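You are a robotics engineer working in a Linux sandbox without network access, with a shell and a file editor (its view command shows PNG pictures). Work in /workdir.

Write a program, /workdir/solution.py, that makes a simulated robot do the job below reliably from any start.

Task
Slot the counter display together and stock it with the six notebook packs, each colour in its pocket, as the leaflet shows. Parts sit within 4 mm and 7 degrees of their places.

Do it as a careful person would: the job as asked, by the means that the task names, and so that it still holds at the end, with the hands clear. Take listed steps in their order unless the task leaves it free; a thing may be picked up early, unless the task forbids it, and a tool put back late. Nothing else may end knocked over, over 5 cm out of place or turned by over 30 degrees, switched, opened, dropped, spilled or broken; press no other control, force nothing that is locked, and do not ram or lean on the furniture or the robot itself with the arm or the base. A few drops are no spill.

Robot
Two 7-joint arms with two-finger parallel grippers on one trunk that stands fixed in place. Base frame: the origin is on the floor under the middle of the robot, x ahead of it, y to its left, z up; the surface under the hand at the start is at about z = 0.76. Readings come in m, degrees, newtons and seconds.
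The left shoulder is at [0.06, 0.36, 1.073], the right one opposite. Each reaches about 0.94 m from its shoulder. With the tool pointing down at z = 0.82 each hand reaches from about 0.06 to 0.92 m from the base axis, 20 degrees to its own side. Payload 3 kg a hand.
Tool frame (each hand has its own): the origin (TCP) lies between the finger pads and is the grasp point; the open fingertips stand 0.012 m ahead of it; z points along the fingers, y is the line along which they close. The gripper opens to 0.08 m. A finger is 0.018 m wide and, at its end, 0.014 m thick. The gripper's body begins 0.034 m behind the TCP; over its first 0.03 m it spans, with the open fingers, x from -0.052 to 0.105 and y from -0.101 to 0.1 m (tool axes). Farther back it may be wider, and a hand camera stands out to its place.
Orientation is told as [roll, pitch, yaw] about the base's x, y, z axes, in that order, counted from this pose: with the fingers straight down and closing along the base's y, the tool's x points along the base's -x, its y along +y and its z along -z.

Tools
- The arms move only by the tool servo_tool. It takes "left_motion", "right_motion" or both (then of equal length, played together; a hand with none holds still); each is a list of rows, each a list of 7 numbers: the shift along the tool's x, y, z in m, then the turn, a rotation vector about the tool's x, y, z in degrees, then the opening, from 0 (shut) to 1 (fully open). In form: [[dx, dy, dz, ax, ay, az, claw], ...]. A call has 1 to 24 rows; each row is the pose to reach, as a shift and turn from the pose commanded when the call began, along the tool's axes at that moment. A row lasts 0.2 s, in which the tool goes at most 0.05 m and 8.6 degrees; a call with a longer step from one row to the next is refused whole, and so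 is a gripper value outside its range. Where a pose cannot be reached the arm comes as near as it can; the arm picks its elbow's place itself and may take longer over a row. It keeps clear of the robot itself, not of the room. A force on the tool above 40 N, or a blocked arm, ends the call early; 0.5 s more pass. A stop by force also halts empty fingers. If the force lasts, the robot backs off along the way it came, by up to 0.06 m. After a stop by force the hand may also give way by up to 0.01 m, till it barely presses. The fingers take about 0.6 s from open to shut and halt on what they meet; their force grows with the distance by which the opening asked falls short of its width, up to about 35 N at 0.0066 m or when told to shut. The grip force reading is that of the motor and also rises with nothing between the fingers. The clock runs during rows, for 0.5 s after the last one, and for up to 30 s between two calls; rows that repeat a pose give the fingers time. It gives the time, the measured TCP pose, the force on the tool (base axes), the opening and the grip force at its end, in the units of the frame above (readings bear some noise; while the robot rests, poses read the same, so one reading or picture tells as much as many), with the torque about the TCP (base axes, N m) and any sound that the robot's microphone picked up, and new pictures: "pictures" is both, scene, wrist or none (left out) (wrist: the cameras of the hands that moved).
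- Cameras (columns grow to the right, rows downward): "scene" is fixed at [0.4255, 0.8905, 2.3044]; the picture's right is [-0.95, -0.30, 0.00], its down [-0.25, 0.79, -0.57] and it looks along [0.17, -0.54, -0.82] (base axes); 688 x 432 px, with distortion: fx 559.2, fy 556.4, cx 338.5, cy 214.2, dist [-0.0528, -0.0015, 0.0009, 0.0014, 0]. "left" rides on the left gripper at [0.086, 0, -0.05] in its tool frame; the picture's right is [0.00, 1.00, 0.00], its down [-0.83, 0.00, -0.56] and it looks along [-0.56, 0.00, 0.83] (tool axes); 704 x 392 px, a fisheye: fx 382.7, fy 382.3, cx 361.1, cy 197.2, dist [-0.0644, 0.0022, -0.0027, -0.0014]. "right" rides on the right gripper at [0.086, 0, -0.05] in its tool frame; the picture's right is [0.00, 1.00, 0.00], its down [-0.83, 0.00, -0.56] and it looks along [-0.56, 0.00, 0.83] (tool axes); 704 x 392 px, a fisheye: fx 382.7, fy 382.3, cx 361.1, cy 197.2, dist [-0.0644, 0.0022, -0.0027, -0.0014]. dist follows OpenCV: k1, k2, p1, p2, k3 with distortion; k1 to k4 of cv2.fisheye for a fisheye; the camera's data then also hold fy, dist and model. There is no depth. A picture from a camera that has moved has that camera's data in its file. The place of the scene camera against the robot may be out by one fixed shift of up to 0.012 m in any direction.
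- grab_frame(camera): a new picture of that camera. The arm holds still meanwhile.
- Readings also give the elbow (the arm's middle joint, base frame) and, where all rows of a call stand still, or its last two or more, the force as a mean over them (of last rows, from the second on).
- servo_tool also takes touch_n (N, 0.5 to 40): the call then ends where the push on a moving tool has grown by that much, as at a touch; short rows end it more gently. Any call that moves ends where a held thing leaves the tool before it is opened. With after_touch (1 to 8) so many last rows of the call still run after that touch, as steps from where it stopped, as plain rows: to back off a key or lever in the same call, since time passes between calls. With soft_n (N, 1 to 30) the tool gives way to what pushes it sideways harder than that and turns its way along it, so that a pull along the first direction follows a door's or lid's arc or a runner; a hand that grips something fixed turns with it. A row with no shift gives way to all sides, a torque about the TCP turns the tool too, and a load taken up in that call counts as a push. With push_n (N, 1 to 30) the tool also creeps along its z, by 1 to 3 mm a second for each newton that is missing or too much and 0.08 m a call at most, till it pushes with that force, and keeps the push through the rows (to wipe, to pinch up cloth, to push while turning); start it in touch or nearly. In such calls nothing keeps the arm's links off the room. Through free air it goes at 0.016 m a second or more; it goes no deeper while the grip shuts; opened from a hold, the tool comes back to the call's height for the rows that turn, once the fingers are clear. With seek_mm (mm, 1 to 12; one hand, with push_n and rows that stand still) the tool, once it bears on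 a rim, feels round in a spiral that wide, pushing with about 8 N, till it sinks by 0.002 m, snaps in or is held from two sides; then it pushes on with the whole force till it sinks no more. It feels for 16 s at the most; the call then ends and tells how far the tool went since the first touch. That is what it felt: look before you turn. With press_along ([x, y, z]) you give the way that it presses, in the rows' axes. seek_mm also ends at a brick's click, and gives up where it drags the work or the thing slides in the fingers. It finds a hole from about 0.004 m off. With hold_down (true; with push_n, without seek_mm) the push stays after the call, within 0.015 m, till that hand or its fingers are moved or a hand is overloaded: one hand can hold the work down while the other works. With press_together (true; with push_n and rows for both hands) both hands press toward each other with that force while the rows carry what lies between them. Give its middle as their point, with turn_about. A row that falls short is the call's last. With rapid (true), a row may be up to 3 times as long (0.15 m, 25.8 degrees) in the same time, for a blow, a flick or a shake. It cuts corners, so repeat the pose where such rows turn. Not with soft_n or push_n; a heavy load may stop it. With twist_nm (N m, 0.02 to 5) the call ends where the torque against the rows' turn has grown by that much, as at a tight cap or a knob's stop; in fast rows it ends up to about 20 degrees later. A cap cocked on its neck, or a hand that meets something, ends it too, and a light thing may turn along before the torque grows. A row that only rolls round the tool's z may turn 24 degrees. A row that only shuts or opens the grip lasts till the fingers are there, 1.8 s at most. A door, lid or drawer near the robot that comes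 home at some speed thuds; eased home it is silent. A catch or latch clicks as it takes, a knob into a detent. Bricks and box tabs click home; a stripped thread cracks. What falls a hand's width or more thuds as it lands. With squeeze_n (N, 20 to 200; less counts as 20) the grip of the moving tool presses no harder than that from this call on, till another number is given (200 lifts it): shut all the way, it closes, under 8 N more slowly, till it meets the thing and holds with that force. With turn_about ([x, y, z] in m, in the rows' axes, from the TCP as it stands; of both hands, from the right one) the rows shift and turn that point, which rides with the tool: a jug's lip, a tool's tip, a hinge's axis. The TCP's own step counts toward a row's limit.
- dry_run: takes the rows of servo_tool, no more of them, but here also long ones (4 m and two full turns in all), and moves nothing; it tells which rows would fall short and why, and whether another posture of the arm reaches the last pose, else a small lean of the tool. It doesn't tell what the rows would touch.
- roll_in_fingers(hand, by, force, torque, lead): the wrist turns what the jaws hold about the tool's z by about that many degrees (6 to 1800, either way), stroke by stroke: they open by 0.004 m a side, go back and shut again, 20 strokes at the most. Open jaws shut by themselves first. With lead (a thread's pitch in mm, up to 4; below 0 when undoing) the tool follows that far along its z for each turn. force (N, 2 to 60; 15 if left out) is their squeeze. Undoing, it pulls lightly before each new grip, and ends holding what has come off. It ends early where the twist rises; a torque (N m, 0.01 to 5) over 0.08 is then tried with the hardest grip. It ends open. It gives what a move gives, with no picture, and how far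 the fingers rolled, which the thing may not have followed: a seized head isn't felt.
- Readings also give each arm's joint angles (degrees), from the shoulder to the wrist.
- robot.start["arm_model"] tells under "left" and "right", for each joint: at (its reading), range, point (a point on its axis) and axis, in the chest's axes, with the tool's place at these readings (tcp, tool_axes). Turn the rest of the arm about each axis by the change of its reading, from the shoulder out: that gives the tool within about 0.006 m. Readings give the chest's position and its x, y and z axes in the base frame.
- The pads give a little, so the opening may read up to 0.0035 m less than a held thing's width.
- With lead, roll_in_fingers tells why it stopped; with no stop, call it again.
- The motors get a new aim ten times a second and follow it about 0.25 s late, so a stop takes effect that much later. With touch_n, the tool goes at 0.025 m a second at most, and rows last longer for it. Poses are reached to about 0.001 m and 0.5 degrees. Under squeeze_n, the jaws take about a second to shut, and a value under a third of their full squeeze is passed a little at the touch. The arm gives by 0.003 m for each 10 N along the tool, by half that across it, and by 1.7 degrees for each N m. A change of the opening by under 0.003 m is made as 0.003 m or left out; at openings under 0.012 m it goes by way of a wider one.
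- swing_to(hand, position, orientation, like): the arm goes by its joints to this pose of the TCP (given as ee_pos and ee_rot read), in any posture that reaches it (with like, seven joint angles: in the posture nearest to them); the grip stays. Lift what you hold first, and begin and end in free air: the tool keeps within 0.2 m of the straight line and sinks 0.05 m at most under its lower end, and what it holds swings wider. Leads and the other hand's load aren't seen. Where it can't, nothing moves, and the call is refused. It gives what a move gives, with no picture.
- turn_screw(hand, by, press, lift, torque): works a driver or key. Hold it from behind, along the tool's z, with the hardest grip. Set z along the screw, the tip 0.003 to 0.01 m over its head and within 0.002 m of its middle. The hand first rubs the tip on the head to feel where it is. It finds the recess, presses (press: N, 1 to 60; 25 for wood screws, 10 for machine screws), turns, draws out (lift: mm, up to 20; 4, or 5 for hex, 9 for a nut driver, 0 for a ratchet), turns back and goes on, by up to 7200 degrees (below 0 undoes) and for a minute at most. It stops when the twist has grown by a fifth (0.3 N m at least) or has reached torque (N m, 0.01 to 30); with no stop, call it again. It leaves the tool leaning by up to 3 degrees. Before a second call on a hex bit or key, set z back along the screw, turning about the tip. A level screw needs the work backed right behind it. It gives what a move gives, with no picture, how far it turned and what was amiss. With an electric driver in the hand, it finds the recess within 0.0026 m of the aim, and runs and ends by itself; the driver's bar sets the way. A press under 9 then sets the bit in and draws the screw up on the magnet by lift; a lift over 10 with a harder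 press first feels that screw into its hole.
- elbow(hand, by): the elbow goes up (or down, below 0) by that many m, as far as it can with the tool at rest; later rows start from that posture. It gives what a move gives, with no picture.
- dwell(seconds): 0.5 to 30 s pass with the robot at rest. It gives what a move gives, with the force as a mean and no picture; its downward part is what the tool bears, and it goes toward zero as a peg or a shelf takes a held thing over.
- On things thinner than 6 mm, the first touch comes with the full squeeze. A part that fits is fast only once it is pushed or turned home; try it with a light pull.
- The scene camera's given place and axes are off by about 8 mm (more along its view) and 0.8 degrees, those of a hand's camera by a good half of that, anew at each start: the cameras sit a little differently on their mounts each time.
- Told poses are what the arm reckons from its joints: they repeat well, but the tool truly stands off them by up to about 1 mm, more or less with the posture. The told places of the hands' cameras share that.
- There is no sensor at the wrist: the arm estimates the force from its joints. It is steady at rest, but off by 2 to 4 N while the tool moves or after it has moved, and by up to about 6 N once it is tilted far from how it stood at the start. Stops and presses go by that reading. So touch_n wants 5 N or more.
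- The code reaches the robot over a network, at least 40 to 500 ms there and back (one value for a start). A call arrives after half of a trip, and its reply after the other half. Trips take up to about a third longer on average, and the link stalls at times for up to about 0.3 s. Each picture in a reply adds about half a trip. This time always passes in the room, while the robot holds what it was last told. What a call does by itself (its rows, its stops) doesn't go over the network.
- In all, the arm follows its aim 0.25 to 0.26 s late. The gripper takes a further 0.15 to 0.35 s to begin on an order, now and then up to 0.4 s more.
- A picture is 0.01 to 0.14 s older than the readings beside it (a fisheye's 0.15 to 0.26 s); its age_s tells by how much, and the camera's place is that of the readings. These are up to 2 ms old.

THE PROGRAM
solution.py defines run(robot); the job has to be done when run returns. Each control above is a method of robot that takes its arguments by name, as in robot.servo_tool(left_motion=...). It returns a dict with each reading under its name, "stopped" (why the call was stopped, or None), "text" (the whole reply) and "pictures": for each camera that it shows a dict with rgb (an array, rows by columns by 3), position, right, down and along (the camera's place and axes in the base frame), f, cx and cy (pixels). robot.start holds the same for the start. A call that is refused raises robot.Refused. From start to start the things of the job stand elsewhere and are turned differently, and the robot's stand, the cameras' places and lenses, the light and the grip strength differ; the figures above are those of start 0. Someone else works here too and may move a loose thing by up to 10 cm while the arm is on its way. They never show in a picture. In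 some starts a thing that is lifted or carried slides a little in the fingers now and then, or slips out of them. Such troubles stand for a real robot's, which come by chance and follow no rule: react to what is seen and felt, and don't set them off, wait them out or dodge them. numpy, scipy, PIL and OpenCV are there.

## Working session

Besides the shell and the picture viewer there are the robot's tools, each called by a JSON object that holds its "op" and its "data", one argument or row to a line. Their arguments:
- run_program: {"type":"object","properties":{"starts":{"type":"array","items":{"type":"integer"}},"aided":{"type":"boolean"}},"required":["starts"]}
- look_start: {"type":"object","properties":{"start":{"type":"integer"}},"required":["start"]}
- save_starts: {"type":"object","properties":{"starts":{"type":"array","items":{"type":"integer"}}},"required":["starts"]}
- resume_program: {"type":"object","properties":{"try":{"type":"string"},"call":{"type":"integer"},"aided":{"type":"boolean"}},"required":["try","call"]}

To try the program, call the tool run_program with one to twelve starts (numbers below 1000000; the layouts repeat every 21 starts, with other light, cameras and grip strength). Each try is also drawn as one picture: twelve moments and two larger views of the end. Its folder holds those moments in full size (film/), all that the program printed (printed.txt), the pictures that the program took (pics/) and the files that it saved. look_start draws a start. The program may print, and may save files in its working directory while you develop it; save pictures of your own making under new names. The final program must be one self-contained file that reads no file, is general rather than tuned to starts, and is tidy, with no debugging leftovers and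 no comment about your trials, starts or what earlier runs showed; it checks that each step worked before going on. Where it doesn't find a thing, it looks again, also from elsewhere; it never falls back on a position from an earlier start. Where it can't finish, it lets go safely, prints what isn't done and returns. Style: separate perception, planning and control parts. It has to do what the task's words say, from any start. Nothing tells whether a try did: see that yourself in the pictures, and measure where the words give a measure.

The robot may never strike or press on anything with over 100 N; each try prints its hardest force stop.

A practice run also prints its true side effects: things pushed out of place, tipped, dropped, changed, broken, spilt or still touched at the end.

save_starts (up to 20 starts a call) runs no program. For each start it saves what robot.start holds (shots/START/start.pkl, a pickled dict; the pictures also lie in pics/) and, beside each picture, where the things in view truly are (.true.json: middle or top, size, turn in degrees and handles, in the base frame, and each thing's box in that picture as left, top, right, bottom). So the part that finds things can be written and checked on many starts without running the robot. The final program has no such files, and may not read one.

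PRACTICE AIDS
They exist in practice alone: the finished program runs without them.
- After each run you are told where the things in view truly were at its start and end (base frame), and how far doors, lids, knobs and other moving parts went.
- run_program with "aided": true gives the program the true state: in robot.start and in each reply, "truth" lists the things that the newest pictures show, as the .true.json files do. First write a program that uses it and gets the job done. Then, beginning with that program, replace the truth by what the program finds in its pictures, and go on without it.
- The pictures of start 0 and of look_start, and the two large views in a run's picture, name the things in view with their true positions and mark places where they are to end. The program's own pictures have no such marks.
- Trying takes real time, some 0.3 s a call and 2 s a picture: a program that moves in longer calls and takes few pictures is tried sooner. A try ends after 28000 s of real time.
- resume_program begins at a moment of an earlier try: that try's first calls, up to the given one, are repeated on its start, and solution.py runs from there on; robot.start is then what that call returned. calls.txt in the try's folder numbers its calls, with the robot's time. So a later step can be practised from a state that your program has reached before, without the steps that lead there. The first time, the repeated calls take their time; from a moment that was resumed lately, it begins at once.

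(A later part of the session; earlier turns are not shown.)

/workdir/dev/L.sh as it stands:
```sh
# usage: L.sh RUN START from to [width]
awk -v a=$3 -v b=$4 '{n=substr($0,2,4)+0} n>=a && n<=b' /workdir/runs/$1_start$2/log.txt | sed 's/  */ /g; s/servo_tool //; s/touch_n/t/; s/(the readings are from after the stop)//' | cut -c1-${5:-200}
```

```bash
cd /workdir && cat src/bc_table.py; sed -n 1,140p src/a_model.py
```

```text
# ---- What the pictures have shown so far

GOOD_FIT = 0.5


def laid_flat(body, others):
    """The body's pose with a face flat on the table, if it is close to that or has nothing to lean on."""
    place, middle = come_to_rest(body.shape, body.pose), pose(body.shape.middle)
    distance, angle = gap_between(place @ middle, body.pose @ middle)
    return place if distance < 0.003 and angle < 4 or room_for(body, body.pose, others)[0] > 0.006 else None


def fit_leaning(views, rack, scene):
    """Fits a rack by its own edges, and then how each of its parts leans in it."""
    base, found = rack[0], rack[0].pose
    search(views, [base], scene, pose(base.middle), [0.006, 0.006, 0, 0, 0, 1], budget=1000)
    refine(views, [base], scene, [on_table([base])], (2.5, 2))
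    move_bodies(rack[1:], base.pose @ inverse(found))
    for part in rack[1:]:
        fits = []
        leaning = [stood_up(part.pose) @ pose(roll=share * MOST_LEAN[base.kind]) for share in (0, -0.5, 0.5, -1, 1)]
        for part.pose in (part.pose, *leaning):
            refine(views, [part], scene, [Freedom([part], [0.0005, 0.0002, 0, 0.5, 0, 0.2], part.pose)], (4, 2))
            fits.append((support(views, [part], scene) + 0.04 * (not fits), part.pose))
        part.pose = max(fits, key=lambda fit: fit[0])[1]


def fit_shifted(views, body, others):
    """A plain block that was moved along its edges still fits by halves where it was."""
    before, fit = body.pose, support(views, [body], others)
    if fit < 0.75:
        shifts = itertools.product((-0.06, 0, 0.06), repeat=2)
        hunt(views, [body], others, [pose((x, y, 0)) @ before for x, y in shifts], 0.03, 12)
        if support(views, [body], others) < max(fit + 0.12, 0.65) or room_for(body, body.pose, others)[0] < -0.003:
            body.pose = before


class Table:
    """What stands where. A group is a thing on the table, followed by the parts that it holds."""

    def __init__(self):
        self.mounts = {hand: np.eye(4) for hand in HANDS}
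        self.slack = 0.002              # how far off the cameras' places may be, even with the mounts
        self.display = loaded("plinth")
        self.racks = [loaded("board rack", BOARD_RACK), loaded("pack rack", PACK_RACK),
                      loaded("post stand", POST_STAND)]
        self.loose, self.lost = [], []

    @property
    def groups(self):
        return [self.display, *self.racks, *self.loose]

    @property
    def racked(self):
        return [body for rack in self.racks for body in rack]

    def scene(self, without=()):
        return [body for group in self.groups for body in group if body not in without]

    def group_of(self, body):
        return next(group for group in self.groups if body in group)

    def remove(self, body):
        self.group_of(body).remove(body)
        self.loose = [group for group in self.loose if group]

    def lose(self, part):
        if part in self.scene():
            self.remove(part)
        if part not in self.lost:
            self.lost.append(part)

    def read(self, views):
        """Finds the whole kit. Returns the name of something that it could not find, if any."""
        scene = []
        for group in [self.display, *self.racks]:
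            find(views, group, scene)
            scene += group
            if support(views, group, scene) < 0.7 * GOOD_FIT:
                return group[0].kind
        self.loose = []
        self.calibrate(views, self.groups)
        wanted = ["low riser", "tall riser"] * 2
        while wanted:
            riser = find_loose(views, set(wanted), self.scene())
            if riser is None:
                return wanted[0]
            wanted.remove(riser.kind)
            self.loose.append([riser])
        self.calibrate(views, self.groups)
        packs = self.racks[1][1:]
        for pack, colour in zip(packs, pack_colours(views, packs, self.scene())):
            pack.name = f"{colour} pack"
        return None

    def calibrate(self, views, groups):
        """Finds how each camera truly sits on its hand, from its views of things of known shape.
        Tells how well they fit."""
        bodies, mounts = [body for group in groups for body in group], {}
        for hand in HANDS:
            mounts[hand] = Freedom([view for view in views if view.hand == hand], [0.003, 0.003, 0.008] + [0.4] * 3)
            mounts[hand].moved = pose_step(self.mounts[hand])
        for view in views:
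            view.pose = view.told @ self.mounts[view.hand]
        refine(views, bodies, self.scene(), [*mounts.values(), *map(on_table, groups), *unsteady(views)],
               (18, 13, 9, 6, 4, 2.5, 2))
        self.mounts = {hand: step_pose(freedom.moved) for hand, freedom in mounts.items()}
        return support(views, bodies, self.scene())

    def confirm(self, views, group, span=0.012, held=()):
        """Looks for a group near where it was. Tells whether it is there."""
        flat = laid_flat(group[0], self.scene(without=group))
        scene, before = [*self.scene(), *held], [body.pose for body in group]
        if flat is not None:
            place_bodies(group, flat)
        search(views, group, scene, pose(group[0].middle), [span, span, 0, 0, 0, 300 * span], budget=1500)
        freedom = on_table(group) if flat is not None else Freedom(group, [0.003, 0.003, 0.001, 1, 1, 3], pose(group[0].middle))
        refine(views, group, scene, [freedom, *unsteady(views, self.slack, 200 * self.slack)])
        if group[0].kind in MOST_LEAN:
            fit_leaning(views, group, scene)
        if len(group) == 1 and flat is not None:
            fit_shifted(views, group[0], [body for body in scene if body is not group[0]])
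        if support(views, group, scene) >= GOOD_FIT:
            return True
        for body, place in zip(group, before):
            body.pose = place
        return False

    def track(self, views, group, start):
        """Looks for a group that was slid, all along its way from the start to where it should be."""
        end = group[0].pose
        distance, angle = gap_between(start, end)
        shares = np.linspace(0, 1, 2 + int(max(distance / 0.035, angle / 14)))
        hunt(views, group, self.scene(without=group), [blend(start, end, share) for share in shares], 0.025, 8)

    def find_again(self, views, group):
        """Looks far and wide for a rack or the display, when it is no longer where it was."""
        before, others = group[0].pose, self.scene(without=group)
        starts = [before @ pose((x, y, 0), yaw) for x, y, yaw in
                  itertools.product((-0.08, 0, 0.08), (-0.08, 0, 0.08), (-30, 0, 30))]
        for look in (lambda: hunt(views, group, others, starts, 0.04, 15), lambda: find(views, group, others)):
            look()
            if support(views, group, self.scene()) >= GOOD_FIT:
                return True
            place_bodies(group, before)
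        return False

    def find_lost(self, views, part, near):
        """Looks for a lost part in any pose, once the things round it are made sure of."""
        for group in self.groups:
            if np.linalg.norm((group[0].middle - near)[:2]) < 0.3:
                self.confirm(views, group, 0.006)
        if not find_fallen(views, part, self.scene(), near):
            return False
        part.snags, part.fallen = [], True
        self.lost.remove(part)
        self.loose.append([part])
        self.confirm(views, [part], 0.004)
        return True

    def measure_part(self, views, part, spread, spans, least=1.2 * GOOD_FIT):
        """Fits one part on its own, beside the group that it stands in."""
        before = part.pose
        fit = fit_near(views, part, [], self.scene(), before, spans, lambda: [Freedom([part], spread, part.pose)])
        if fit < least:
            part.pose = before
        return part.pose is not before

    def measure_racked(self, views, part):
        return self.measure_part(views, part, [0.001, 0.0007, 0, 0.5, 0, 0.5], (0.004, 0, 0, 0, 0, 0), 0.8 * GOOD_FIT)

    def measure_fitted(self, views, part):
        """A post has hardly any play in its hole, but enough to lean."""
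        if part.kind == "post":
            return self.measure_part(views, part, [0.0003, 0.0003, 0.0003, 1, 1, 0.5], (0, 0, 0, 3, 3, 0))
        return self.measure_part(views, part, [0.002, 0.001, 0.0005, 1, 0.5, 0.5], (0.003, 0.002, 0, 0, 0, 0))

    def measure_held(self, views, part, tool):
        """Fits a held part and the display at once; the first view is that of the holding hand.
        A post shows too little of its ends to tell how high it is held."""
        frame, ends = pose(tool[:3, 3]), part.kind != "post"
        frame[:3, :3] = Rotation.align_vectors([tool[:3, 1], EZ], [EY, EZ], [100, 1])[0].as_matrix()

        def freedoms():
            return [Freedom([part], [0.001 + 0.002 * ends, 0.0004, 0.003 * ends, 0.1, 3, 0.1], frame),
                    Freedom(self.display, [0.002, 0.002, 0.001, 0.15, 0.15, 0.5], self.display[0].pose),
                    *unsteady(views[1:], 0.001, 0.3)]

        return any(fit_near(views, part, self.display, [*self.scene(), part], frame,
                            scale * np.array([0.02 * ends, 0, 0.028 * ends, 0, 12, 0]), freedoms) >= 0.8 * GOOD_FIT
                   for scale in (1, 2.5))

    def measure_offered(self, views, part, tool):
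        """Fits a part that one hand offers to the other; it may have slid between the pads."""
        return any(fit_near(views, part, [], [*self.scene(), part], tool, scale * np.array([0.015, 0, 0.02, 0, 12, 0]),
                            lambda: [Freedom([part], [0.003, 0.001, 0.003, 1, 3, 1], tool), *unsteady(views[1:], 0.001, 0.3)])
                   >= 0.8 * GOOD_FIT for scale in (1, 2.5))

    def sits(self, part, place):
        """Whether the part is in that place on the plinth, with both its ends."""
        seat, ends = turned_like(part, self.display[0].pose @ place), part.shape.ends + part.shape.middle
        distance = np.linalg.norm(apply(seat, ends) - apply(part.pose, ends), axis=1).max()
        return distance < (0.008 if part.kind == "post" else 0.0045) and gap_between(seat, part.pose)[1] < 6
"""Builds the counter display and stocks it, step by step as its leaflet shows.

Parts of this file:
  MODEL       shapes of the kit, of its racks and of the hands; the leaflet's places
  PERCEPTION  finds those shapes in the hand cameras' pictures
  PLANNING    reach, clearance, routes, grasps and the building site
  CONTROL     moves the arms and the fingers
  JOB         the leaflet's steps, each one checked before the next
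"""
import copy
import functools
import itertools
from contextlib import suppress

import cv2
import numpy as np
from scipy.optimize import linear_sum_assignment
from scipy.spatial.transform import Rotation

# ======================================================================================
# MODEL
# A thing's frame: origin in the middle of its foot, x to the right, y to the back, z up.
# Lengths are in m and angles in degrees.
# ======================================================================================

TABLE_Z = 0.76
HANDS = ("left", "right")
EX, EY, EZ = np.eye(3)


def pose(position=(0, 0, 0), yaw=0.0, pitch=0.0, roll=0.0):
    matrix = np.eye(4)
    matrix[:3, :3] = Rotation.from_euler("xyz", [roll, pitch, yaw], degrees=True).as_matrix()
    matrix[:3, 3] = position
    return matrix


def step_pose(step):
    """The pose(s) of a shift and a rotation vector, given as six numbers."""
    step = np.asarray(step, float)
    matrix = np.zeros(step.shape[:-1] + (4, 4))
    matrix[..., :3, :3] = Rotation.from_rotvec(step[..., 3:], degrees=True).as_matrix()
    matrix[..., :3, 3] = step[..., :3]
    matrix[..., 3, 3] = 1
    return matrix


def pose_step(matrix):
    return np.r_[matrix[:3, 3], Rotation.from_matrix(matrix[:3, :3]).as_rotvec(degrees=True)]


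def inverse(matrix):
    result = np.eye(4)
    result[:3, :3] = matrix[:3, :3].T
    result[:3, 3] = -matrix[:3, :3].T @ matrix[:3, 3]
    return result


def rigid(matrix):
    """The pose, rid of the rounding errors that products of poses gather."""
    result, turn = matrix.copy(), matrix[:3, :3]
    result[:3, :3] = 1.5 * turn - 0.5 * turn @ turn.T @ turn
    return result


def apply(matrix, points):
    return np.asarray(points) @ matrix[:3, :3].T + matrix[:3, 3]


def raised(matrix, height):
    return pose((0, 0, height)) @ matrix


def blend(start, end, share):
    return start @ step_pose(pose_step(inverse(start) @ end) * share)


def gap_between(first, second):
    """Distance and angle between two poses."""
    step = pose_step(inverse(first) @ second)
    return np.linalg.norm(step[:3]), np.linalg.norm(step[3:])


def yaw_of(matrix):
    return np.degrees(np.arctan2(matrix[1, 0], matrix[0, 0]))


def wrap(angle, period=360.0):
    return (angle + period / 2) % period - period / 2


def unit(vector):
    vector = np.asarray(vector, float)
    return vector / np.maximum(np.linalg.norm(vector, axis=-1, keepdims=True), 1e-12)


class Shape:
    """Boxes that fill a thing, and points along its edges with the two faces that meet there."""

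    SPACING = 0.004

    def __init__(self):
        self.lows, self.highs = np.zeros((0, 3)), np.zeros((0, 3))
        self.edges = np.zeros((0, 6, 3))  # point, direction, then normal and breadth of each face
        self.lines = []                   # the two ends of each edge

    @property
    def size(self):
        return self.highs.max(0) - self.lows.min(0)

    @property
    def middle(self):
        return (self.highs.max(0) + self.lows.min(0)) / 2

    @property
    def ends(self):
        """Its left end and its right one, at the foot."""
        return np.outer((-0.5, 0.5), self.size * EX)

    @property
    def corners(self):
        return np.array([corner for ends in zip(self.lows, self.highs) for corner in itertools.product(*zip(*ends))])

    def fill(self, low, high):
        self.lows, self.highs = np.vstack([self.lows, low]), np.vstack([self.highs, high])
        return self

    def edge(self, start, end, *faces):
        start, end = np.asarray(start, float), np.asarray(end, float)
        count = max(1, round(np.linalg.norm(end - start) / self.SPACING))
        rows = np.tile([start, unit(end - start), *faces], (count, 1, 1))
        rows[:, 0] += np.outer((np.arange(count) + 0.5) / count, end - start)
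        self.edges = np.concatenate([self.edges, rows])
        self.lines.append((start, end))

    def box(self, low, high, along=(0, 1, 2), foot=True):
        """A box with its edges along the given axes."""
        ends, size, axes = np.array([low, high], float), np.subtract(high, low), np.eye(3)
        for axis in along:
            a, b = [i for i in range(3) if i != axis]
```

```bash
cd /workdir && bash dev/L.sh 051 41 100 197 230 | grep -v "^\[.*\] \. {} l \[" | head -120; bash dev/L.sh 051 41 866 876 300
```

```text
[ 100 243.3] unwind right [-31.7, -28.4, -1.7, 148.8, -0.5, 59.5, -32.8] -> [13.4, -39.0, -42.7, 147.5, -27.9, 65.9, -10.0] 2.1s
[ 105 258.4] . {'t': 10} l [0.6307 0.0075 0.7853] F[-0.1, -0.7, 1.9] w0.0 r [ 0.2958 -0.0869 0.7864] F[-0.5, 1.1, 0.7] w0.0
[ 105 258.4] two hands 10 Q [42.2, 45.0, -11.5, 97.1, 12.8, 39.2, 16.1] [51.9, 12.0, -1.9, 161.4, 3.1, 6.6, -5.3] F [-0.1 -0.7 1.9] [-0.5 1.1 0.7] miss 0.7 0.9
[ 107 266.9] two hands 35 Q [64.7, 22.9, -27.3, 143.9, 34.2, 18.4, 82.2] [3.7, 21.7, 11.6, 142.2, -15.1, 16.9, -107.1] F [-3.1 -0.4 3.3] [1.1 0.3 0.6] miss 1.1 0.6
[ 107 266.9] expected (475.0 -40.0 760.0 | -0.00 -0.00 -103.99)
[ 108 268.1] two hands 3 Q [75.3, 10.4, -41.6, 146.9, 15.7, 26.0, 95.8] [-0.9, 10.1, 17.9, 144.2, -7.2, 26.3, -112.9] F [ 0.2 0.2 -0.1] [0.5 0. 0.9] miss 0.3 0.3
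[ 112 279.2] confirm plinth True (-0.32 0.99 -0.00 | 0.00 0.00 0.01) sup 0.98
[ 112 279.2] turned True (479.3 -43.6 760.0 | -0.00 -0.00 -103.76)
[ 112 279.2] turn from (479.3 -43.6 760.0 | -0.00 -0.00 -103.76)
[ 114 285.0] unwind left [43.8, -70.3, -60.5, 143.6, -55.0, 90.2, 12.7] -> [13.4, -39.0, -42.7, 147.6, -27.9, 65.8, -9.9] 1.9s
[ 116 290.7] unwind right [-25.6, -28.7, -7.2, 148.7, -4.0, 59.9, -30.1] -> [13.4, -38.9, -42.7, 147.4, -27.9, 66.0, -10.1] 2.0s
[ 120 303.9] . {'t': 10} l [0.5165 0.1072 0.7859] F[-1.0, -1.2, 0.9] w0.0 r [ 0.4428 -0.194 0.7859] F[-0.7, 0.5, 0.7] w0.0
[ 120 303.9] two hands 10 Q [55.6, 29.4, -23.4, 130.5, 27.8, 24.9, -94.6] [51.7, 18.8, -22.2, 150.1, 29.5, 14.2, -74.4] F [-1. -1.2 0.9] [-0.7 0.5 0.7] miss 0.4 0.4
[ 121 305.2] . {} STOP row 4 (right hand): the force on the tool passed its limit a l [0.5134 0.0961 0.7865] F[0.1, -1.0, 0.8] w0.0 r [ 0.4452 -0.1838 0.7865] F[-1.3, -3.7, 5.0] w0.0004
[ 121 305.2] two hands 12 Q [56.3, 29.5, -23.1, 130.0, 27.3, 25.1, -93.1] [52.9, 19.3, -22.5, 149.0, 28.7, 15.0, -72.4] F [ 0.1 -1. 0.8] [-1.3 -3.7 5. ] miss 42.8 31.8
[ 121 305.2] expected (475.0 -40.0 760.0 | -0.00 -0.00 -90.00)
[ 122 306.4] two hands 3 Q [60.8, 19.4, -29.4, 132.2, 17.9, 32.1, -86.4] [62.1, 5.5, -36.1, 151.9, 7.6, 24.0, -57.0] F [-0.8 -1.2 0.8] [2.5 0. 0. ] miss 1.0 0.8
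[ 126 316.0] turned True (478.6 -44.4 760.0 | -0.00 -0.00 -103.74)
[ 126 316.0] turn from (478.6 -44.4 760.0 | -0.00 -0.00 -103.74)
[ 128 320.2] unwind left [14.5, -39.7, -43.5, 147.4, -28.6, 66.6, -9.5] -> [12.7, -38.6, -42.2, 147.5, -27.2, 65.8, -10.8] 0.9s
[ 130 325.0] unwind right [23.6, -45.4, -50.6, 146.3, -35.6, 70.6, -3.8] -> [13.5, -38.9, -42.7, 147.4, -27.9, 66.0, -10.3] 1.1s
[ 134 338.4] . {'t': 10} l [0.5152 0.1061 0.7861] F[-0.1, 1.4, -0.2] w0.0 r [ 0.4415 -0.1947 0.7859] F[2.6, 2.1, 0.8] w0.0
[ 134 338.4] two hands 10 Q [55.4, 29.2, -23.0, 130.8, 27.0, 24.4, -93.7] [52.0, 18.7, -22.4, 150.3, 30.6, 14.1, -75.5] F [-0.1 1.4 -0.2] [2.6 2.1 0.8] miss 0.3 0.4
[ 135 341.5] two hands 12 Q [59.5, 25.4, -24.3, 138.3, 29.6, 20.8, -81.0] [46.2, 21.1, -19.8, 145.0, 25.8, 16.6, -87.1] F [ 0.4 -1.9 0.6] [ 0.1 -0.8 0.9] miss 0.8 0.4
[ 135 341.5] expected (475.0 -40.0 760.0 | -0.00 -0.00 -90.00)
[ 136 342.9] two hands 3 Q [68.1, 14.4, -35.4, 140.7, 17.4, 28.5, -72.1] [53.5, 8.3, -30.3, 147.7, 9.9, 25.5, -75.4] F [-1.8 -0.7 0.9] [ 0.6 -0.2 2.1] miss 0.5 0.8
[ 140 352.4] turned True (474.8 -40.7 760.0 | -0.00 -0.00 -91.97)
[ 140 352.4] turn from (474.8 -40.7 760.0 | -0.00 -0.00 -91.97)
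[ 142 355.9] unwind left [18.6, -42.3, -47.0, 147.1, -31.8, 68.3, -6.5] -> [13.8, -39.0, -43.1, 147.3, -27.8, 66.1, -9.8] 1.0s
[ 144 360.7] unwind right [20.3, -43.2, -48.1, 146.9, -33.2, 68.8, -5.7] -> [13.7, -39.0, -42.9, 147.4, -28.1, 66.0, -10.1] 1.0s
[ 148 374.0] . {'t': 10} l [0.48 0.1141 0.7861] F[-1.3, 1.2, 2.6] w0.0 r [ 0.4696 -0.1955 0.7859] F[2.3, 0.1, 2.4] w0.0
[ 148 374.0] two hands 10 Q [55.3, 25.2, -21.1, 137.5, 25.5, 20.8, -80.1] [53.0, 21.7, -25.2, 145.5, 31.5, 17.3, -89.1] F [-1.3 1.2 2.6] [2.3 0.1 2.4] miss 0.2 0.2
[ 149 375.2] . {} STOP row 4 (left hand): the force on the tool passed its limit at l [0.4794 0.1048 0.7867] F[0.9, 3.4, 0.9] w0.0 r [ 0.4701 -0.1832 0.7859] F[0.8, 0.0, 2.6] w0.0
[ 149 375.2] two hands 13 Q [56.4, 25.5, -21.3, 136.7, 24.9, 21.3, -78.4] [53.9, 22.1, -24.9, 144.6, 31.0, 17.7, -87.3] F [0.9 3.4 0.9] [0.8 0. 2.6] miss 51.6 61.1
[ 149 375.2] expected (530.0 -40.0 760.0 | -0.00 -0.00 -90.00)
[ 150 376.5] two hands 3 Q [61.7, 14.6, -28.6, 138.8, 13.9, 29.2, -70.4] [62.8, 9.2, -37.5, 147.5, 12.7, 25.7, -73.9] F [-0.3 -0.9 1.5] [1.4 1. 1.9] miss 1.6 1.0
[ 155 386.9] turned True (473.4 -40.5 760.0 | -0.00 -0.00 -91.90)
[ 155 386.9] turn from (473.4 -40.5 760.0 | -0.00 -0.00 -91.90)
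[ 157 390.3] unwind left [14.2, -39.4, -43.1, 147.6, -28.8, 66.2, -9.2] -> [12.5, -38.3, -42.0, 147.5, -27.0, 65.7, -10.8] 0.9s
[ 159 395.2] unwind right [25.4, -47.5, -52.2, 146.3, -37.4, 71.6, -2.3] -> [13.6, -39.2, -42.9, 147.5, -28.3, 66.0, -9.9] 1.1s
[ 163 408.7] . {'t': 10} l [0.4779 0.1143 0.7861] F[-1.4, 1.2, 0.6] w0.0 r [ 0.4685 -0.1955 0.7856] F[2.5, 1.3, 1.3] w0.0
[ 163 408.7] two hands 10 Q [53.9, 24.7, -19.7, 138.0, 23.8, 20.1, -78.5] [53.3, 21.7, -25.3, 145.7, 32.1, 16.9, -89.5] F [-1.4 1.2 0.6] [2.5 1.3 1.3] miss 0.7 0.5
[ 164 410.0] . {} STOP row 4 (left hand): the force on the tool passed its limit at l [0.4787 0.1052 0.7866] F[-0.9, 6.3, 2.4] w0.0 r [ 0.469 -0.1833 0.7861] F[-1.2, 0.0, 2.1] w0.0
[ 164 410.0] two hands 13 Q [54.6, 25.2, -19.7, 137.0, 23.4, 20.7, -77.3] [54.3, 22.1, -25.1, 144.8, 31.5, 17.3, -87.7] F [-0.9 6.3 2.4] [-1.2 0. 2.1] miss 52.2 62.1
[ 164 410.0] expected (530.0 -40.0 760.0 | -0.00 -0.00 -90.00)
[ 165 411.2] two hands 3 Q [59.6, 14.2, -26.6, 139.1, 12.8, 28.7, -69.4] [63.6, 9.0, -38.2, 148.0, 12.6, 25.3, -73.8] F [-0.1 0.5 1.4] [ 0.4 1.6 -1.1] miss 1.5 1.3
[ 169 420.7] turned True (473.0 -40.3 760.0 | -0.00 -0.00 -91.75)
[ 169 420.7] turn from (473.0 -40.3 760.0 | -0.00 -0.00 -91.75)
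[ 171 424.3] unwind left [12.6, -38.4, -42.0, 147.5, -27.3, 65.6, -10.6] -> [11.5, -37.8, -41.1, 147.6, -26.5, 65.3, -11.3] 0.9s
[ 173 429.2] unwind right [25.7, -47.7, -52.3, 146.2, -37.5, 71.9, -2.3] -> [13.6, -39.0, -42.8, 147.5, -28.1, 65.9, -10.1] 1.2s
[ 177 442.4] . {'t': 10} l [0.4782 0.1149 0.7861] F[-1.7, -0.1, 0.6] w0.0 r [ 0.4682 -0.1953 0.7862] F[0.5, 0.7, 0.6] w0.0
[ 177 442.4] two hands 10 Q [52.6, 24.5, -18.6, 138.2, 23.0, 19.9, -78.0] [54.0, 21.7, -25.9, 145.6, 33.0, 17.5, -90.5] F [-1.7 -0.1 0.6] [0.5 0.7 0.6] miss 0.6 0.2
[ 178 443.7] . {} STOP row 4 (right hand): the force on the tool passed its limit a l [0.4773 0.1032 0.786 ] F[-1.3, 0.4, 0.4] w0.0 r [ 0.4684 -0.185 0.7864] F[-1.5, -5.0, 2.0] w0.0096
[ 178 443.7] two hands 13 Q [53.3, 25.0, -18.4, 137.2, 22.5, 20.4, -76.4] [55.1, 22.1, -25.9, 144.9, 32.4, 17.8, -88.6] F [-1.3 0.4 0.4] [-1.5 -5. 2. ] miss 54.0 62.4
[ 178 443.7] expected (530.0 -40.0 760.0 | -0.00 -0.00 -90.00)
[ 179 445.1] two hands 3 Q [58.0, 13.9, -25.0, 139.3, 12.4, 28.5, -69.0] [64.5, 9.1, -39.0, 147.9, 13.3, 25.7, -74.6] F [-1.9 1. 1.2] [-0.7 0.2 0.7] miss 0.3 0.8
[ 183 454.7] turned True (473.3 -40.9 760.0 | -0.00 -0.00 -92.05)
[ 183 454.7] turn from (473.3 -40.9 760.0 | -0.00 -0.00 -92.05)
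[ 185 458.5] unwind left [12.2, -38.2, -41.7, 147.4, -26.8, 65.7, -10.9] -> [10.9, -37.5, -40.7, 147.6, -25.8, 65.0, -11.7] 0.9s
[ 187 463.6] unwind right [26.1, -47.6, -52.5, 146.1, -38.0, 72.0, -2.0] -> [13.8, -39.0, -43.0, 147.3, -27.9, 66.1, -10.1] 1.2s
[ 191 476.6] . {'t': 10} l [0.4789 0.114 0.7862] F[-0.1, -0.3, 2.4] w0.0 r [ 0.4679 -0.1958 0.7863] F[1.1, 1.2, -0.3] w0.0
[ 191 476.6] two hands 10 Q [51.8, 24.5, -18.0, 138.0, 22.3, 20.0, -78.0] [53.8, 21.6, -25.7, 145.8, 33.1, 17.3, -90.3] F [-0.1 -0.3 2.4] [ 1.1 1.2 -0.3] miss 0.2 0.4
[ 192 479.8] two hands 13 Q [49.4, 29.3, -19.3, 129.3, 23.2, 24.5, -78.9] [48.7, 27.3, -25.3, 134.9, 29.7, 23.0, -91.8] F [-0.6 0.7 0.3] [-0.7 1.8 0.2] miss 0.3 0.6
[ 192 479.8] expected (530.0 -40.0 760.0 | -0.00 -0.00 -90.00)
[ 193 481.1] two hands 3 Q [53.8, 19.3, -25.2, 131.2, 15.5, 32.0, -73.4] [57.0, 16.8, -35.7, 137.4, 19.3, 30.2, -84.3] F [0.9 1.9 1.3] [0.3 1.9 1.1] miss 0.9 0.9
[ 197 491.2] turned True (515.6 -40.9 760.0 | -0.00 -0.00 -91.19)
[ 197 491.2] ===== calibrate
[ 866 1694.4] . {'t': 6} STOP row 13 (right hand): touch r [ 0.6147 -0.0163 1.0103] F[0.2, 0.2, 2.9] w0.0136
[ 866 1694.4] lower 13.9 left 4.5
[ 868 1698.1] . {'t': 6} r [ 0.6208 -0.0226 1.0051] F[-0.1, 0.2, 0.6] w0.0136
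[ 868 1698.1] lower 3.8 left -1.2
[ 870 1704.5] . {'t': 8.0} STOP row 14 (right hand): touch r [0.5856 0.0129 0.9959] F[0.5, 0.1, 2.9] w0.0136
[ 870 1704.5] lower 14.9 left 3.9
[ 870 1704.5] inserted, height 0.4 drop 0.0
[ 873 1708.2] Trouble: the right hand fell short of its goal
[ 873 1708.2] TRAVEL FAIL right (585.6 12.9 995.9 | -0.20 23.60 178.50) -> (562.4 13.3 1049.0 | -0.20 23.60 178.50) at (572.2 12.8 1027.1 | -0.20 23.60 178.60) q [148.8, -67.6, -88.1, 112.0, -92.1, 80.3, -95.2] -> [147.8, -65.4, -84.7, 112.9, -88.8, 82.2, -95.2] wrist 0.505 tw -73 bend 39 roll 24 ot
[ 876 1710.0] part post True (0.02 -0.10 -0.36 | 0.08 0.36 0.41) sup 0.78
[ 876 1710.0] ===== fit post
```

```bash
cd /workdir && grep -h "TRAVEL FAIL" runs/051_start*/log.txt | sed 's/  */ /g' | cut -c1-420; sed -n 140,456p src/a_model.py
```

```text
[ 795 1564.4] TRAVEL FAIL right (583.8 127.1 995.8 | 0.00 23.30 -179.50) -> (560.9 126.9 1049.1 | 0.00 23.30 -179.50) at (576.7 126.2 1011.6 | 0.10 23.30 -179.40) q [43.6, 26.0, 1.9, 98.7, -26.3, 41.3, -117.5] -> [43.7, 24.0, 2.4, 99.5, -26.0, 42.7, -117.7] wrist 0.579 tw -71 bend 46 roll 23 other (623.2 287.8 967.7 | 0.00 -12.00 -100.00) elbows [0.2011, 0.3382, 1.367] [0.2052, -0.217, 1.328] WHY time_s: 1564.4 left_
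[ 797 1499.0] TRAVEL FAIL right (703.6 -222.7 923.8 | -0.09 0.01 98.37) -> (550.9 94.6 1090.0 | 0.00 0.00 89.71) at (567.7 61.1 1089.9 | 0.10 -0.10 90.50) q [133.6, -78.4, -91.7, 96.1, -78.8, 87.2, -48.9] -> [163.6, -56.9, -91.2, 85.9, -56.8, 91.2, -21.0] wrist 0.623 tw -2 bend 72 roll 0 other (380.7 569.3 1058.6 | 0.10 0.00 -0.20) elbows [-0.0981, 0.5479, 1.288] [0.3381, -0.3561, 1.2441] WHY time_s: 1499.0 left_ee_p
[ 883 1647.3] TRAVEL FAIL right (593.1 95.0 996.0 | 0.40 28.90 179.60) -> (565.1 95.6 1046.8 | 0.40 28.90 179.60) at (575.6 95.1 1027.3 | 0.50 28.90 179.60) q [52.8, 22.9, -11.0, 105.7, -28.9, 34.0, -114.5] -> [53.6, 18.5, -10.2, 107.3, -29.0, 37.3, -114.4] wrist 0.553 tw -63 bend 41 roll 32 other (632.8 256.1 966.9 | 0.10 -12.20 -99.90) elbows [0.2052, 0.2799, 1.355] [0.177, -0.2261, 1.3469] WHY time_s: 1647.3 left_
[ 895 1827.1] TRAVEL FAIL right (587.8 -16.2 995.3 | 0.10 -17.80 -1.10) -> (570.1 -16.0 1050.5 | 0.10 -17.80 -1.10) at (577.2 -15.8 1026.8 | 0.10 -17.80 -1.10) q [145.4, -51.6, -95.8, 112.8, -73.6, 66.9, 78.1] -> [143.2, -49.5, -91.8, 113.3, -70.4, 68.9, 77.2] wrist 0.506 tw 95 bend 42 roll 16 other (628.9 146.3 967.5 | 0.20 -11.90 -99.90) elbows [0.21, 0.28, 1.3518] [0.303, -0.439, 1.276] WHY time_s: 1827.1 left_ee_
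[ 957 1954.1] TRAVEL FAIL left (667.7 258.1 847.6 | 0.02 0.08 -95.28) -> (595.0 -69.6 1115.5 | -0.00 -0.00 -91.32) at (602.1 -36.5 1117.1 | 0.30 -0.10 -91.30) q [142.3, -44.4, -128.8, 109.8, -46.6, 48.9, -56.8] -> [163.7, -55.0, -92.6, 79.7, -55.3, 93.6, -27.5] wrist 0.648 tw -8 bend 77 roll 0 other (380.2 -570.0 1059.5 | -0.10 -0.20 0.20) elbows [0.334, 0.3539, 1.251] [-0.0847, -0.633, 1.178] WHY time_s: 1954.1 left
[ 785 1514.0] TRAVEL FAIL right (601.7 74.8 995.8 | 0.30 23.70 176.60) -> (578.4 76.5 1048.9 | 0.30 23.70 176.60) at (595.3 74.9 1010.3 | 0.30 23.70 176.60) q [21.0, 24.4, 22.7, 103.1, -39.0, 43.2, -109.7] -> [20.7, 22.5, 23.4, 103.8, -37.7, 44.3, -110.3] wrist 0.560 tw -70 bend 45 roll 25 other (642.0 234.6 966.7 | -0.10 -12.20 -100.10) elbows [0.2161, 0.3058, 1.3551] [0.227, -0.2619, 1.336] WHY time_s: 1514.0 left_
[ 875 1683.3] TRAVEL FAIL right (380.0 -570.0 1060.0 | 0.00 0.00 0.00) -> (467.1 -119.9 1280.3 | 0.00 0.00 45.00) at (464.7 -130.2 1280.1 | 0.10 0.00 44.00) q [13.3, -38.9, -42.7, 147.4, -27.7, 66.0, -10.3] -> [38.2, -15.7, -7.1, 104.8, -1.9, 90.8, -12.7] wrist 0.565 tw 31 bend 91 roll 0 other (605.2 18.8 1113.9 | 0.10 -0.20 -93.30) elbows [0.161, 0.2039, 1.3412] [0.0611, -0.372, 1.3988] WHY time_s: 1683.3 left_ee_po
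[ 873 1708.2] TRAVEL FAIL right (585.6 12.9 995.9 | -0.20 23.60 178.50) -> (562.4 13.3 1049.0 | -0.20 23.60 178.50) at (572.2 12.8 1027.1 | -0.20 23.60 178.60) q [148.8, -67.6, -88.1, 112.0, -92.1, 80.3, -95.2] -> [147.8, -65.4, -84.7, 112.9, -88.8, 82.2, -95.2] wrist 0.505 tw -73 bend 39 roll 24 other (625.0 174.3 967.2 | 0.00 -12.10 -100.00) elbows [0.208, 0.299, 1.3581] [0.344, -0.4421, 1.212] WHY time_s: 1708.2 l
[ 762 1487.9] TRAVEL FAIL right (590.8 1.1 995.2 | 0.10 22.90 -177.60) -> (568.2 0.3 1048.6 | 0.10 22.90 -177.60) at (573.9 0.3 1033.9 | 0.10 22.90 -177.60) q [17.5, 14.4, 18.5, 117.8, -31.9, 32.7, -123.0] -> [16.8, 8.8, 20.4, 119.4, -27.3, 36.1, -126.0] wrist 0.499 tw -81 bend 37 roll 21 other (628.7 161.3 967.8 | 0.20 -12.00 -99.90) elbows [0.2129, 0.3031, 1.356] [0.1709, -0.2959, 1.3732] WHY time_s: 1487.9 left_ee
            a, b = [i for i in range(3) if i != axis]
            for i, j in itertools.product((0, 1), repeat=2):
                if b == 2 and j == 0 and not foot:
                    continue
                start = ends[0].copy()
                start[a], start[b] = ends[i, a], ends[j, b]
                out_a, out_b = axes[a] * (2 * i - 1), axes[b] * (2 * j - 1)
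                self.edge(start, start + axes[axis] * size[axis],
                          out_a, -out_b * size[b], out_b, -out_a * size[a])
        return self.fill(low, high)

    def block(self, x, y, top, bottom=0.0, at=(0, 0), **options):
        return self.box([at[0] - x / 2, at[1] - y / 2, bottom],
                        [at[0] + x / 2, at[1] + y / 2, top], **options)

    def recess(self, at, x, y, top, depth):
        """The rim of a slot or hole in a top face."""
        for out, half, run in ((EX, x / 2, EY * y / 2), (EY, y / 2, EX * x / 2)):
            for side in (-1, 1):
                middle = np.array([*at, top]) + side * half * out
                self.edge(middle - run, middle + run, EZ, side * out * 0.015, -side * out, -EZ * depth)

    def plate(self, outline, thickness):
        """A flat part in the x-z plane; the outline runs anticlockwise."""
        corners = np.array([[x, 0, z] for x, z in outline])
        sides = np.roll(corners, -1, 0) - corners
        outs, half = unit(np.cross(EY, sides)), EY * thickness / 2
        for i, (corner, side, out) in enumerate(zip(corners, sides, outs)):
            if np.linalg.norm(side) > 0.003:
                for face in (-1, 1):
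                    self.edge(corner + face * half, corner + side + face * half,
                              face * EY, -out * 0.02, out, -face * 2 * half)
            if unit(sides[i - 1]) @ out > 0.3:
                self.edge(corner - half, corner + half, out, side, outs[i - 1], -sides[i - 1])
        return self


PLATE = 0.004                                   # thickness of panels and boards
PLINTH_TOP, SLOT_DEPTH = 0.026, 0.018
SLOT_X, SLOT_Y = (-0.11, 0.0, 0.11), -0.0105
HOLE_X, HOLE_Y = (-0.055, 0.055), 0.0745
NOTCH_AT = (-0.0567, -0.0189, 0.0189, 0.0567)   # along a panel, from its low end
NOTCH_ENTRY = 0.0265                            # how high a board is when it enters the notches
BOARD_HEIGHT = {"price board": 0.045, "low board": 0.075, "high board": 0.105, "tall board": 0.135}
POST_SIDE, POST_LENGTH, POST_SLOT = 0.014, 0.2555, 0.025
PACK_THICKNESS = 0.029
RACK_FLOOR = 0.006


def plinth_shape():
    shape = Shape().block(0.27, 0.193, PLINTH_TOP)
    for x in SLOT_X:
        shape.recess((x, SLOT_Y), 0.0046, 0.1412, PLINTH_TOP, SLOT_DEPTH)
    for x in HOLE_X:
        shape.recess((x, HOLE_Y), 0.0148, 0.0148, PLINTH_TOP, SLOT_DEPTH)
    return shape


def panel_shape():
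    shape, flat, notch, bevel, t = Shape(), 0.0133, 0.0024, 0.0018, PLATE / 2
    outline = [(-0.07, bevel), (-0.07 + bevel, 0), (0.07 - bevel, 0), (0.07, bevel)]
    for at, height in reversed(list(zip(NOTCH_AT, BOARD_HEIGHT.values()))):
        top = height + SLOT_DEPTH
        outline += [(at + flat, top), (at + notch + bevel, top), (at + notch, top - bevel),
                    (at + notch, top - 0.028), (at - notch, top - 0.028), (at - notch, top - bevel),
                    (at - notch - bevel, top), (at - flat, top)]
        shape.fill([at - flat, -t, 0], [at - notch, t, top])
        shape.fill([at - notch, -t, 0], [at + notch, t, top - 0.028])
        shape.fill([at + notch, -t, 0], [at + flat, t, top])
        if at < NOTCH_AT[-1]:
            shape.fill([at + flat, -t, 0], [at + flat + 0.0056, t, top + 0.007])
            shape.fill([at + flat + 0.0056, -t, 0], [at + flat + 0.0112, t, top + 0.022])
    return shape.plate(outline, PLATE)


def board_shape(height, slots=SLOT_X):
    shape, slot, bevel, t, deep = Shape(), 0.0024, 0.0018, PLATE / 2, height - 0.0275
    outline, left = [(-0.125, height), (-0.125, 0)], -0.125
    for x in slots:
        outline += [(x - slot - bevel, 0), (x - slot, bevel), (x - slot, deep),
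                    (x + slot, deep), (x + slot, bevel), (x + slot + bevel, 0)]
        shape.fill([left, -t, 0], [x - slot, t, height])
        shape.fill([x - slot, -t, deep], [x + slot, t, height])
        left = x + slot
    shape.fill([left, -t, 0], [0.125, t, height])
    return shape.plate(outline + [(0.125, 0), (0.125, height)], PLATE)


def post_shape():
    """Its slot runs along its y."""
    half, slot, bevel, top, floor = POST_SIDE / 2, 0.0024, 0.0012, POST_LENGTH, POST_LENGTH - POST_SLOT
    side = [(half, 0), (half, top), (slot + bevel, top), (slot, top - bevel), (slot, floor)]
    shape = Shape().plate(side + [(-x, z) for x, z in reversed(side)], POST_SIDE)
    shape.fill([-half, -half, 0], [half, half, floor])
    return shape.fill([-half, -half, floor], [-slot, half, top]).fill([slot, -half, floor], [half, half, top])


def pack_shape():
    tray = Shape().block(0.1, 0.03, 0.034)
    return tray.block(0.09, PACK_THICKNESS, 0.147, 0.034, foot=False)


def board_rack_shape():
    shape = Shape().block(0.2, 0.297, RACK_FLOOR, along=(1,))
    for row, side in itertools.product(range(8), (-1, 1)):
        shape.block(0.2, 0.006, 0.022, RACK_FLOOR, (0, -0.14 + 0.04 * row + side * 0.0055), foot=False)
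    return shape


def pack_rack_shape():
    shape = Shape().block(0.252, 0.166, RACK_FLOOR, along=(1,))
    for y, side in itertools.product((-0.06, 0, 0.06), (-1, 1)):
        shape.block(0.252, 0.006, 0.026, RACK_FLOOR, (0, y + side * 0.02), foot=False)
    return shape


SHAPES = {
    "plinth": plinth_shape(),
    "panel": panel_shape(),
    **{name: board_shape(height) for name, height in BOARD_HEIGHT.items()},
    "header": board_shape(0.075, ()),
    "low riser": Shape().block(0.101, 0.03, 0.03),
    "tall riser": Shape().block(0.101, 0.03, 0.06),
    "pack": pack_shape(),
    "post": post_shape(),
    "board rack": board_rack_shape(),
    "pack rack": pack_rack_shape(),
    "post stand": Shape().block(0.15, 0.06, 0.005, foot=False).block(0.15, 0.04, 0.0335, 0.005, foot=False),
}

# Colours as (red - green, blue - green) over the sum, after balancing on the table.
COLOURS = {
    "white": (0.0, -0.01), "wood": (0.11, -0.11), "yellow": (0.12, -0.38), "navy": (-0.10, 0.30),
    "red": (0.52, 0.0), "pink": (0.28, 0.12), "purple": (0.32, 0.23), "blue": (-0.28, 0.29),
    "green": (-0.42, -0.33), "orange": (0.30, -0.29),
}
PRINTED = {"header": 0.0, "price board": -0.125}    # from where on their fronts bear red words
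KIND_COLOUR = {"panel": "navy", "header": "yellow", "pack": "white", **dict.fromkeys(BOARD_HEIGHT, "white")}

# The leaflet's pockets, by rows from the front, each as (left, right).
POCKETS = (("blue", "orange"), ("red", "green"), ("pink", "purple"))
POCKET_FLOOR = (0.0, 0.03, 0.06)
# No finger fits into a pocket beside a part, so these are let go from up to this high over its floor.
POCKETED = {"low riser": 0.103, "tall riser": 0.123, "pack": 0.014}
# A part that has slid in the fingers may be let go higher still, while its place already guides it.
GUIDED = {**dict.fromkeys(BOARD_HEIGHT, 0.02), "pack": 0.02}

# What the racks hold, and where.
BOARD_RACK = [(kind, pose((-0.009 * (kind == "panel"), -0.14 + 0.04 * row, RACK_FLOOR)))
              for row, kind in enumerate(("price board", "header", "low board", "high board",
                                          "panel", "panel", "panel", "tall board"))]
PACK_RACK = [("pack", pose((x, y, RACK_FLOOR))) for y in (-0.06, 0, 0.06) for x in (-0.065, 0.065)]
POST_STAND = [("post", pose((x, 0, 0.004), yaw=90)) for x in (-0.04, 0.04)]
MOST_LEAN = {"board rack": 4.2, "post stand": 1.4}      # of the parts that stand loosely in them


def panel_place(x):
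    return pose((x, SLOT_Y, PLINTH_TOP - SLOT_DEPTH), yaw=90)


def board_place(kind):
    return pose((0, SLOT_Y + NOTCH_AT[list(BOARD_HEIGHT).index(kind)], PLINTH_TOP))


def pocket_place(row, side, height=0.0):
    y = SLOT_Y + (NOTCH_AT[row] + NOTCH_AT[row + 1]) / 2
    return pose(((-0.055, 0.055)[side], y, PLINTH_TOP + height))


def post_place(x):
    return pose((x, HOLE_Y, PLINTH_TOP - SLOT_DEPTH), yaw=90)


HEADER_PLACE = pose((0, HOLE_Y, PLINTH_TOP - SLOT_DEPTH + POST_LENGTH - POST_SLOT))


class Step:
    """One of the leaflet's steps: the name of a part and its place on the plinth, later the part itself."""

    def __init__(self, name, place):
        self.name, self.place, self.part = name, place, None


def leaflet():
    steps = [Step("panel", panel_place(x)) for x in SLOT_X]
    steps += [Step(kind, board_place(kind)) for kind in BOARD_HEIGHT]
    steps += [Step(kind, pocket_place(row, side)) for row, kind in ((1, "low riser"), (2, "tall riser"))
              for side in (0, 1)]
    steps += [Step(f"{colour} pack", pocket_place(row, side, POCKET_FLOOR[row]))
              for row, colours in enumerate(POCKETS) for side, colour in enumerate(colours)]
    return steps + [Step("post", post_place(x)) for x in HOLE_X] + [Step("header", HEADER_PLACE)]


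class Body:
    """A thing in the room, where it is believed to be."""

    def __init__(self, kind, place, shape=None):
        self.kind, self.pose = kind, place
        self.shape = shape or SHAPES[kind]
        self.colour = KIND_COLOUR.get(kind, "wood")
        self.name = kind
        self.snags = []                 # grips that did not work
        self.misses = 0                 # how often it did not go into its place
        self.homes = []                 # poses that it may fall into
        self.fallen = False

    @property
    def middle(self):
        return apply(self.pose, self.shape.middle)

    @property
    def thin(self):
        return self.shape.size[1] == PLATE

    @property
    def reversible(self):
        """Whether it may go in either way round. A plain board stays the way it came, unless it has fallen."""
        plain_board = self.kind in BOARD_HEIGHT and self.kind not in PRINTED
        return self.kind == "post" or "riser" in self.kind or plain_board and self.fallen


TABLE = Body("table", pose((0, 0, TABLE_Z)), Shape().fill([0.3, -1.5, -0.1], [1.5, 1.5, 0]))


def half_turns(shape):
    """The turns that bring a shape's bounding box onto itself."""
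    middle = pose(shape.middle)
    rolls = range(0, 360, 90 if abs(shape.size[1] - shape.size[2]) < 1e-6 else 180)
    return [middle @ pose(yaw=yaw, roll=roll) @ inverse(middle) for roll in rolls for yaw in (0, 180)]


def same_outline(shape):
    """The turns that bring a shape onto itself."""
    corners = shape.corners
    return [turn for turn in half_turns(shape)
            if np.abs(apply(turn, corners)[:, None] - corners).max(2).min(1).max() < 0.0005]


def turns_of(part):
    """The turns that a part may have in its place."""
    return same_outline(part.shape) if part.reversible else [np.eye(4)]


def turned_like(part, place):
    """The part's pose in that place, the way round that it is now."""
    return max((place @ turn for turn in turns_of(part)), key=lambda turned: np.sum(turned[:3, :3] * part.pose[:3, :3]))


def come_to_rest(shape, place):
    """The pose on the table that a thing tips into from this one."""
    up = place[:3, np.argmax(np.abs(place[2, :3]) / shape.size)]
    turn = Rotation.align_vectors([EZ], [up * np.sign(up[2])])[0].as_rotvec(degrees=True)
    middle = pose(apply(place, shape.middle))
    place = middle @ step_pose([0, 0, 0, *turn]) @ inverse(middle) @ place
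    return raised(place, TABLE_Z - apply(place, shape.corners)[:, 2].min())


def stood_up(place):
    """The pose of a part that leans a little, set upright on its foot. Other poses stay."""
    return pose(place[:3, 3], yaw_of(place)) if place[2, 2] > np.cos(np.radians(7)) else place


def as_gripped(part):
    """The pose in which a part is gripped: the fingers set a leaning plate upright on their way in."""
    lean = np.degrees(np.arcsin(np.clip(part.pose[2, 1], -1, 1)))
    return part.pose @ pose(roll=-lean) if part.thin and abs(lean) < 7 and part.pose[2, 2] > 0.9 else part.pose


def leans(part):
    return part.pose[2, 2] < np.cos(np.radians(1.2))


def loaded(kind, contents=()):
    """A thing that stands on the table, followed by the things that it holds."""
    return [Body(kind, np.eye(4)), *(Body(part, place) for part, place in contents)]


def move_bodies(bodies, motion):
    for body in bodies:
        body.pose = rigid(motion @ body.pose)


def place_bodies(bodies, place):
    """Puts the first body at the place, and takes the others along."""
    move_bodies(bodies, place @ inverse(bodies[0].pose))


FULL_OPENING, FINGER_TIP = 0.08, 0.012


def finger_shape(opening):
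    shape = Shape()
    for side in (-1, 1):
        for x, inner, outer, z0, z1 in ((0.009, 0, 0.017, 0.003, FINGER_TIP),
                                        (0.0095, 0, 0.021, -0.009, 0.003),
                                        (0.0105, 0.002, 0.0265, -0.034, -0.009)):
            y0, y1 = sorted((side * (opening / 2 + inner), side * (opening / 2 + outer)))
            shape.fill([-x, y0, z0], [x, y1, z1])
    return shape


PALM = (Shape()
        .fill([-0.021, -0.102, -0.05], [0.021, 0.102, -0.034])
        .fill([-0.032, -0.104, -0.105], [0.032, 0.104, -0.05])
        .fill([-0.053, -0.04, -0.075], [-0.028, 0.04, -0.034])
        .fill([0.03, -0.015, -0.1], [0.07, 0.015, -0.055])
        .fill([0.065, -0.025, -0.075], [0.106, 0.025, -0.034])
        .fill([-0.05, -0.05, -0.28], [0.05, 0.05, -0.105]))


LOWER_ARM = (Shape()                            # from the wrist, with y toward the other arm
             .fill([-0.055, -0.06, -0.36], [0.055, 0.06, 0.1])
             .fill([-0.05, 0.06, -0.2], [0.05, 0.13, 0.055]))


def hand_bodies(tool, opening):
    return [Body("fingers", tool, finger_shape(opening)), Body("palm", tool, PALM)]
```

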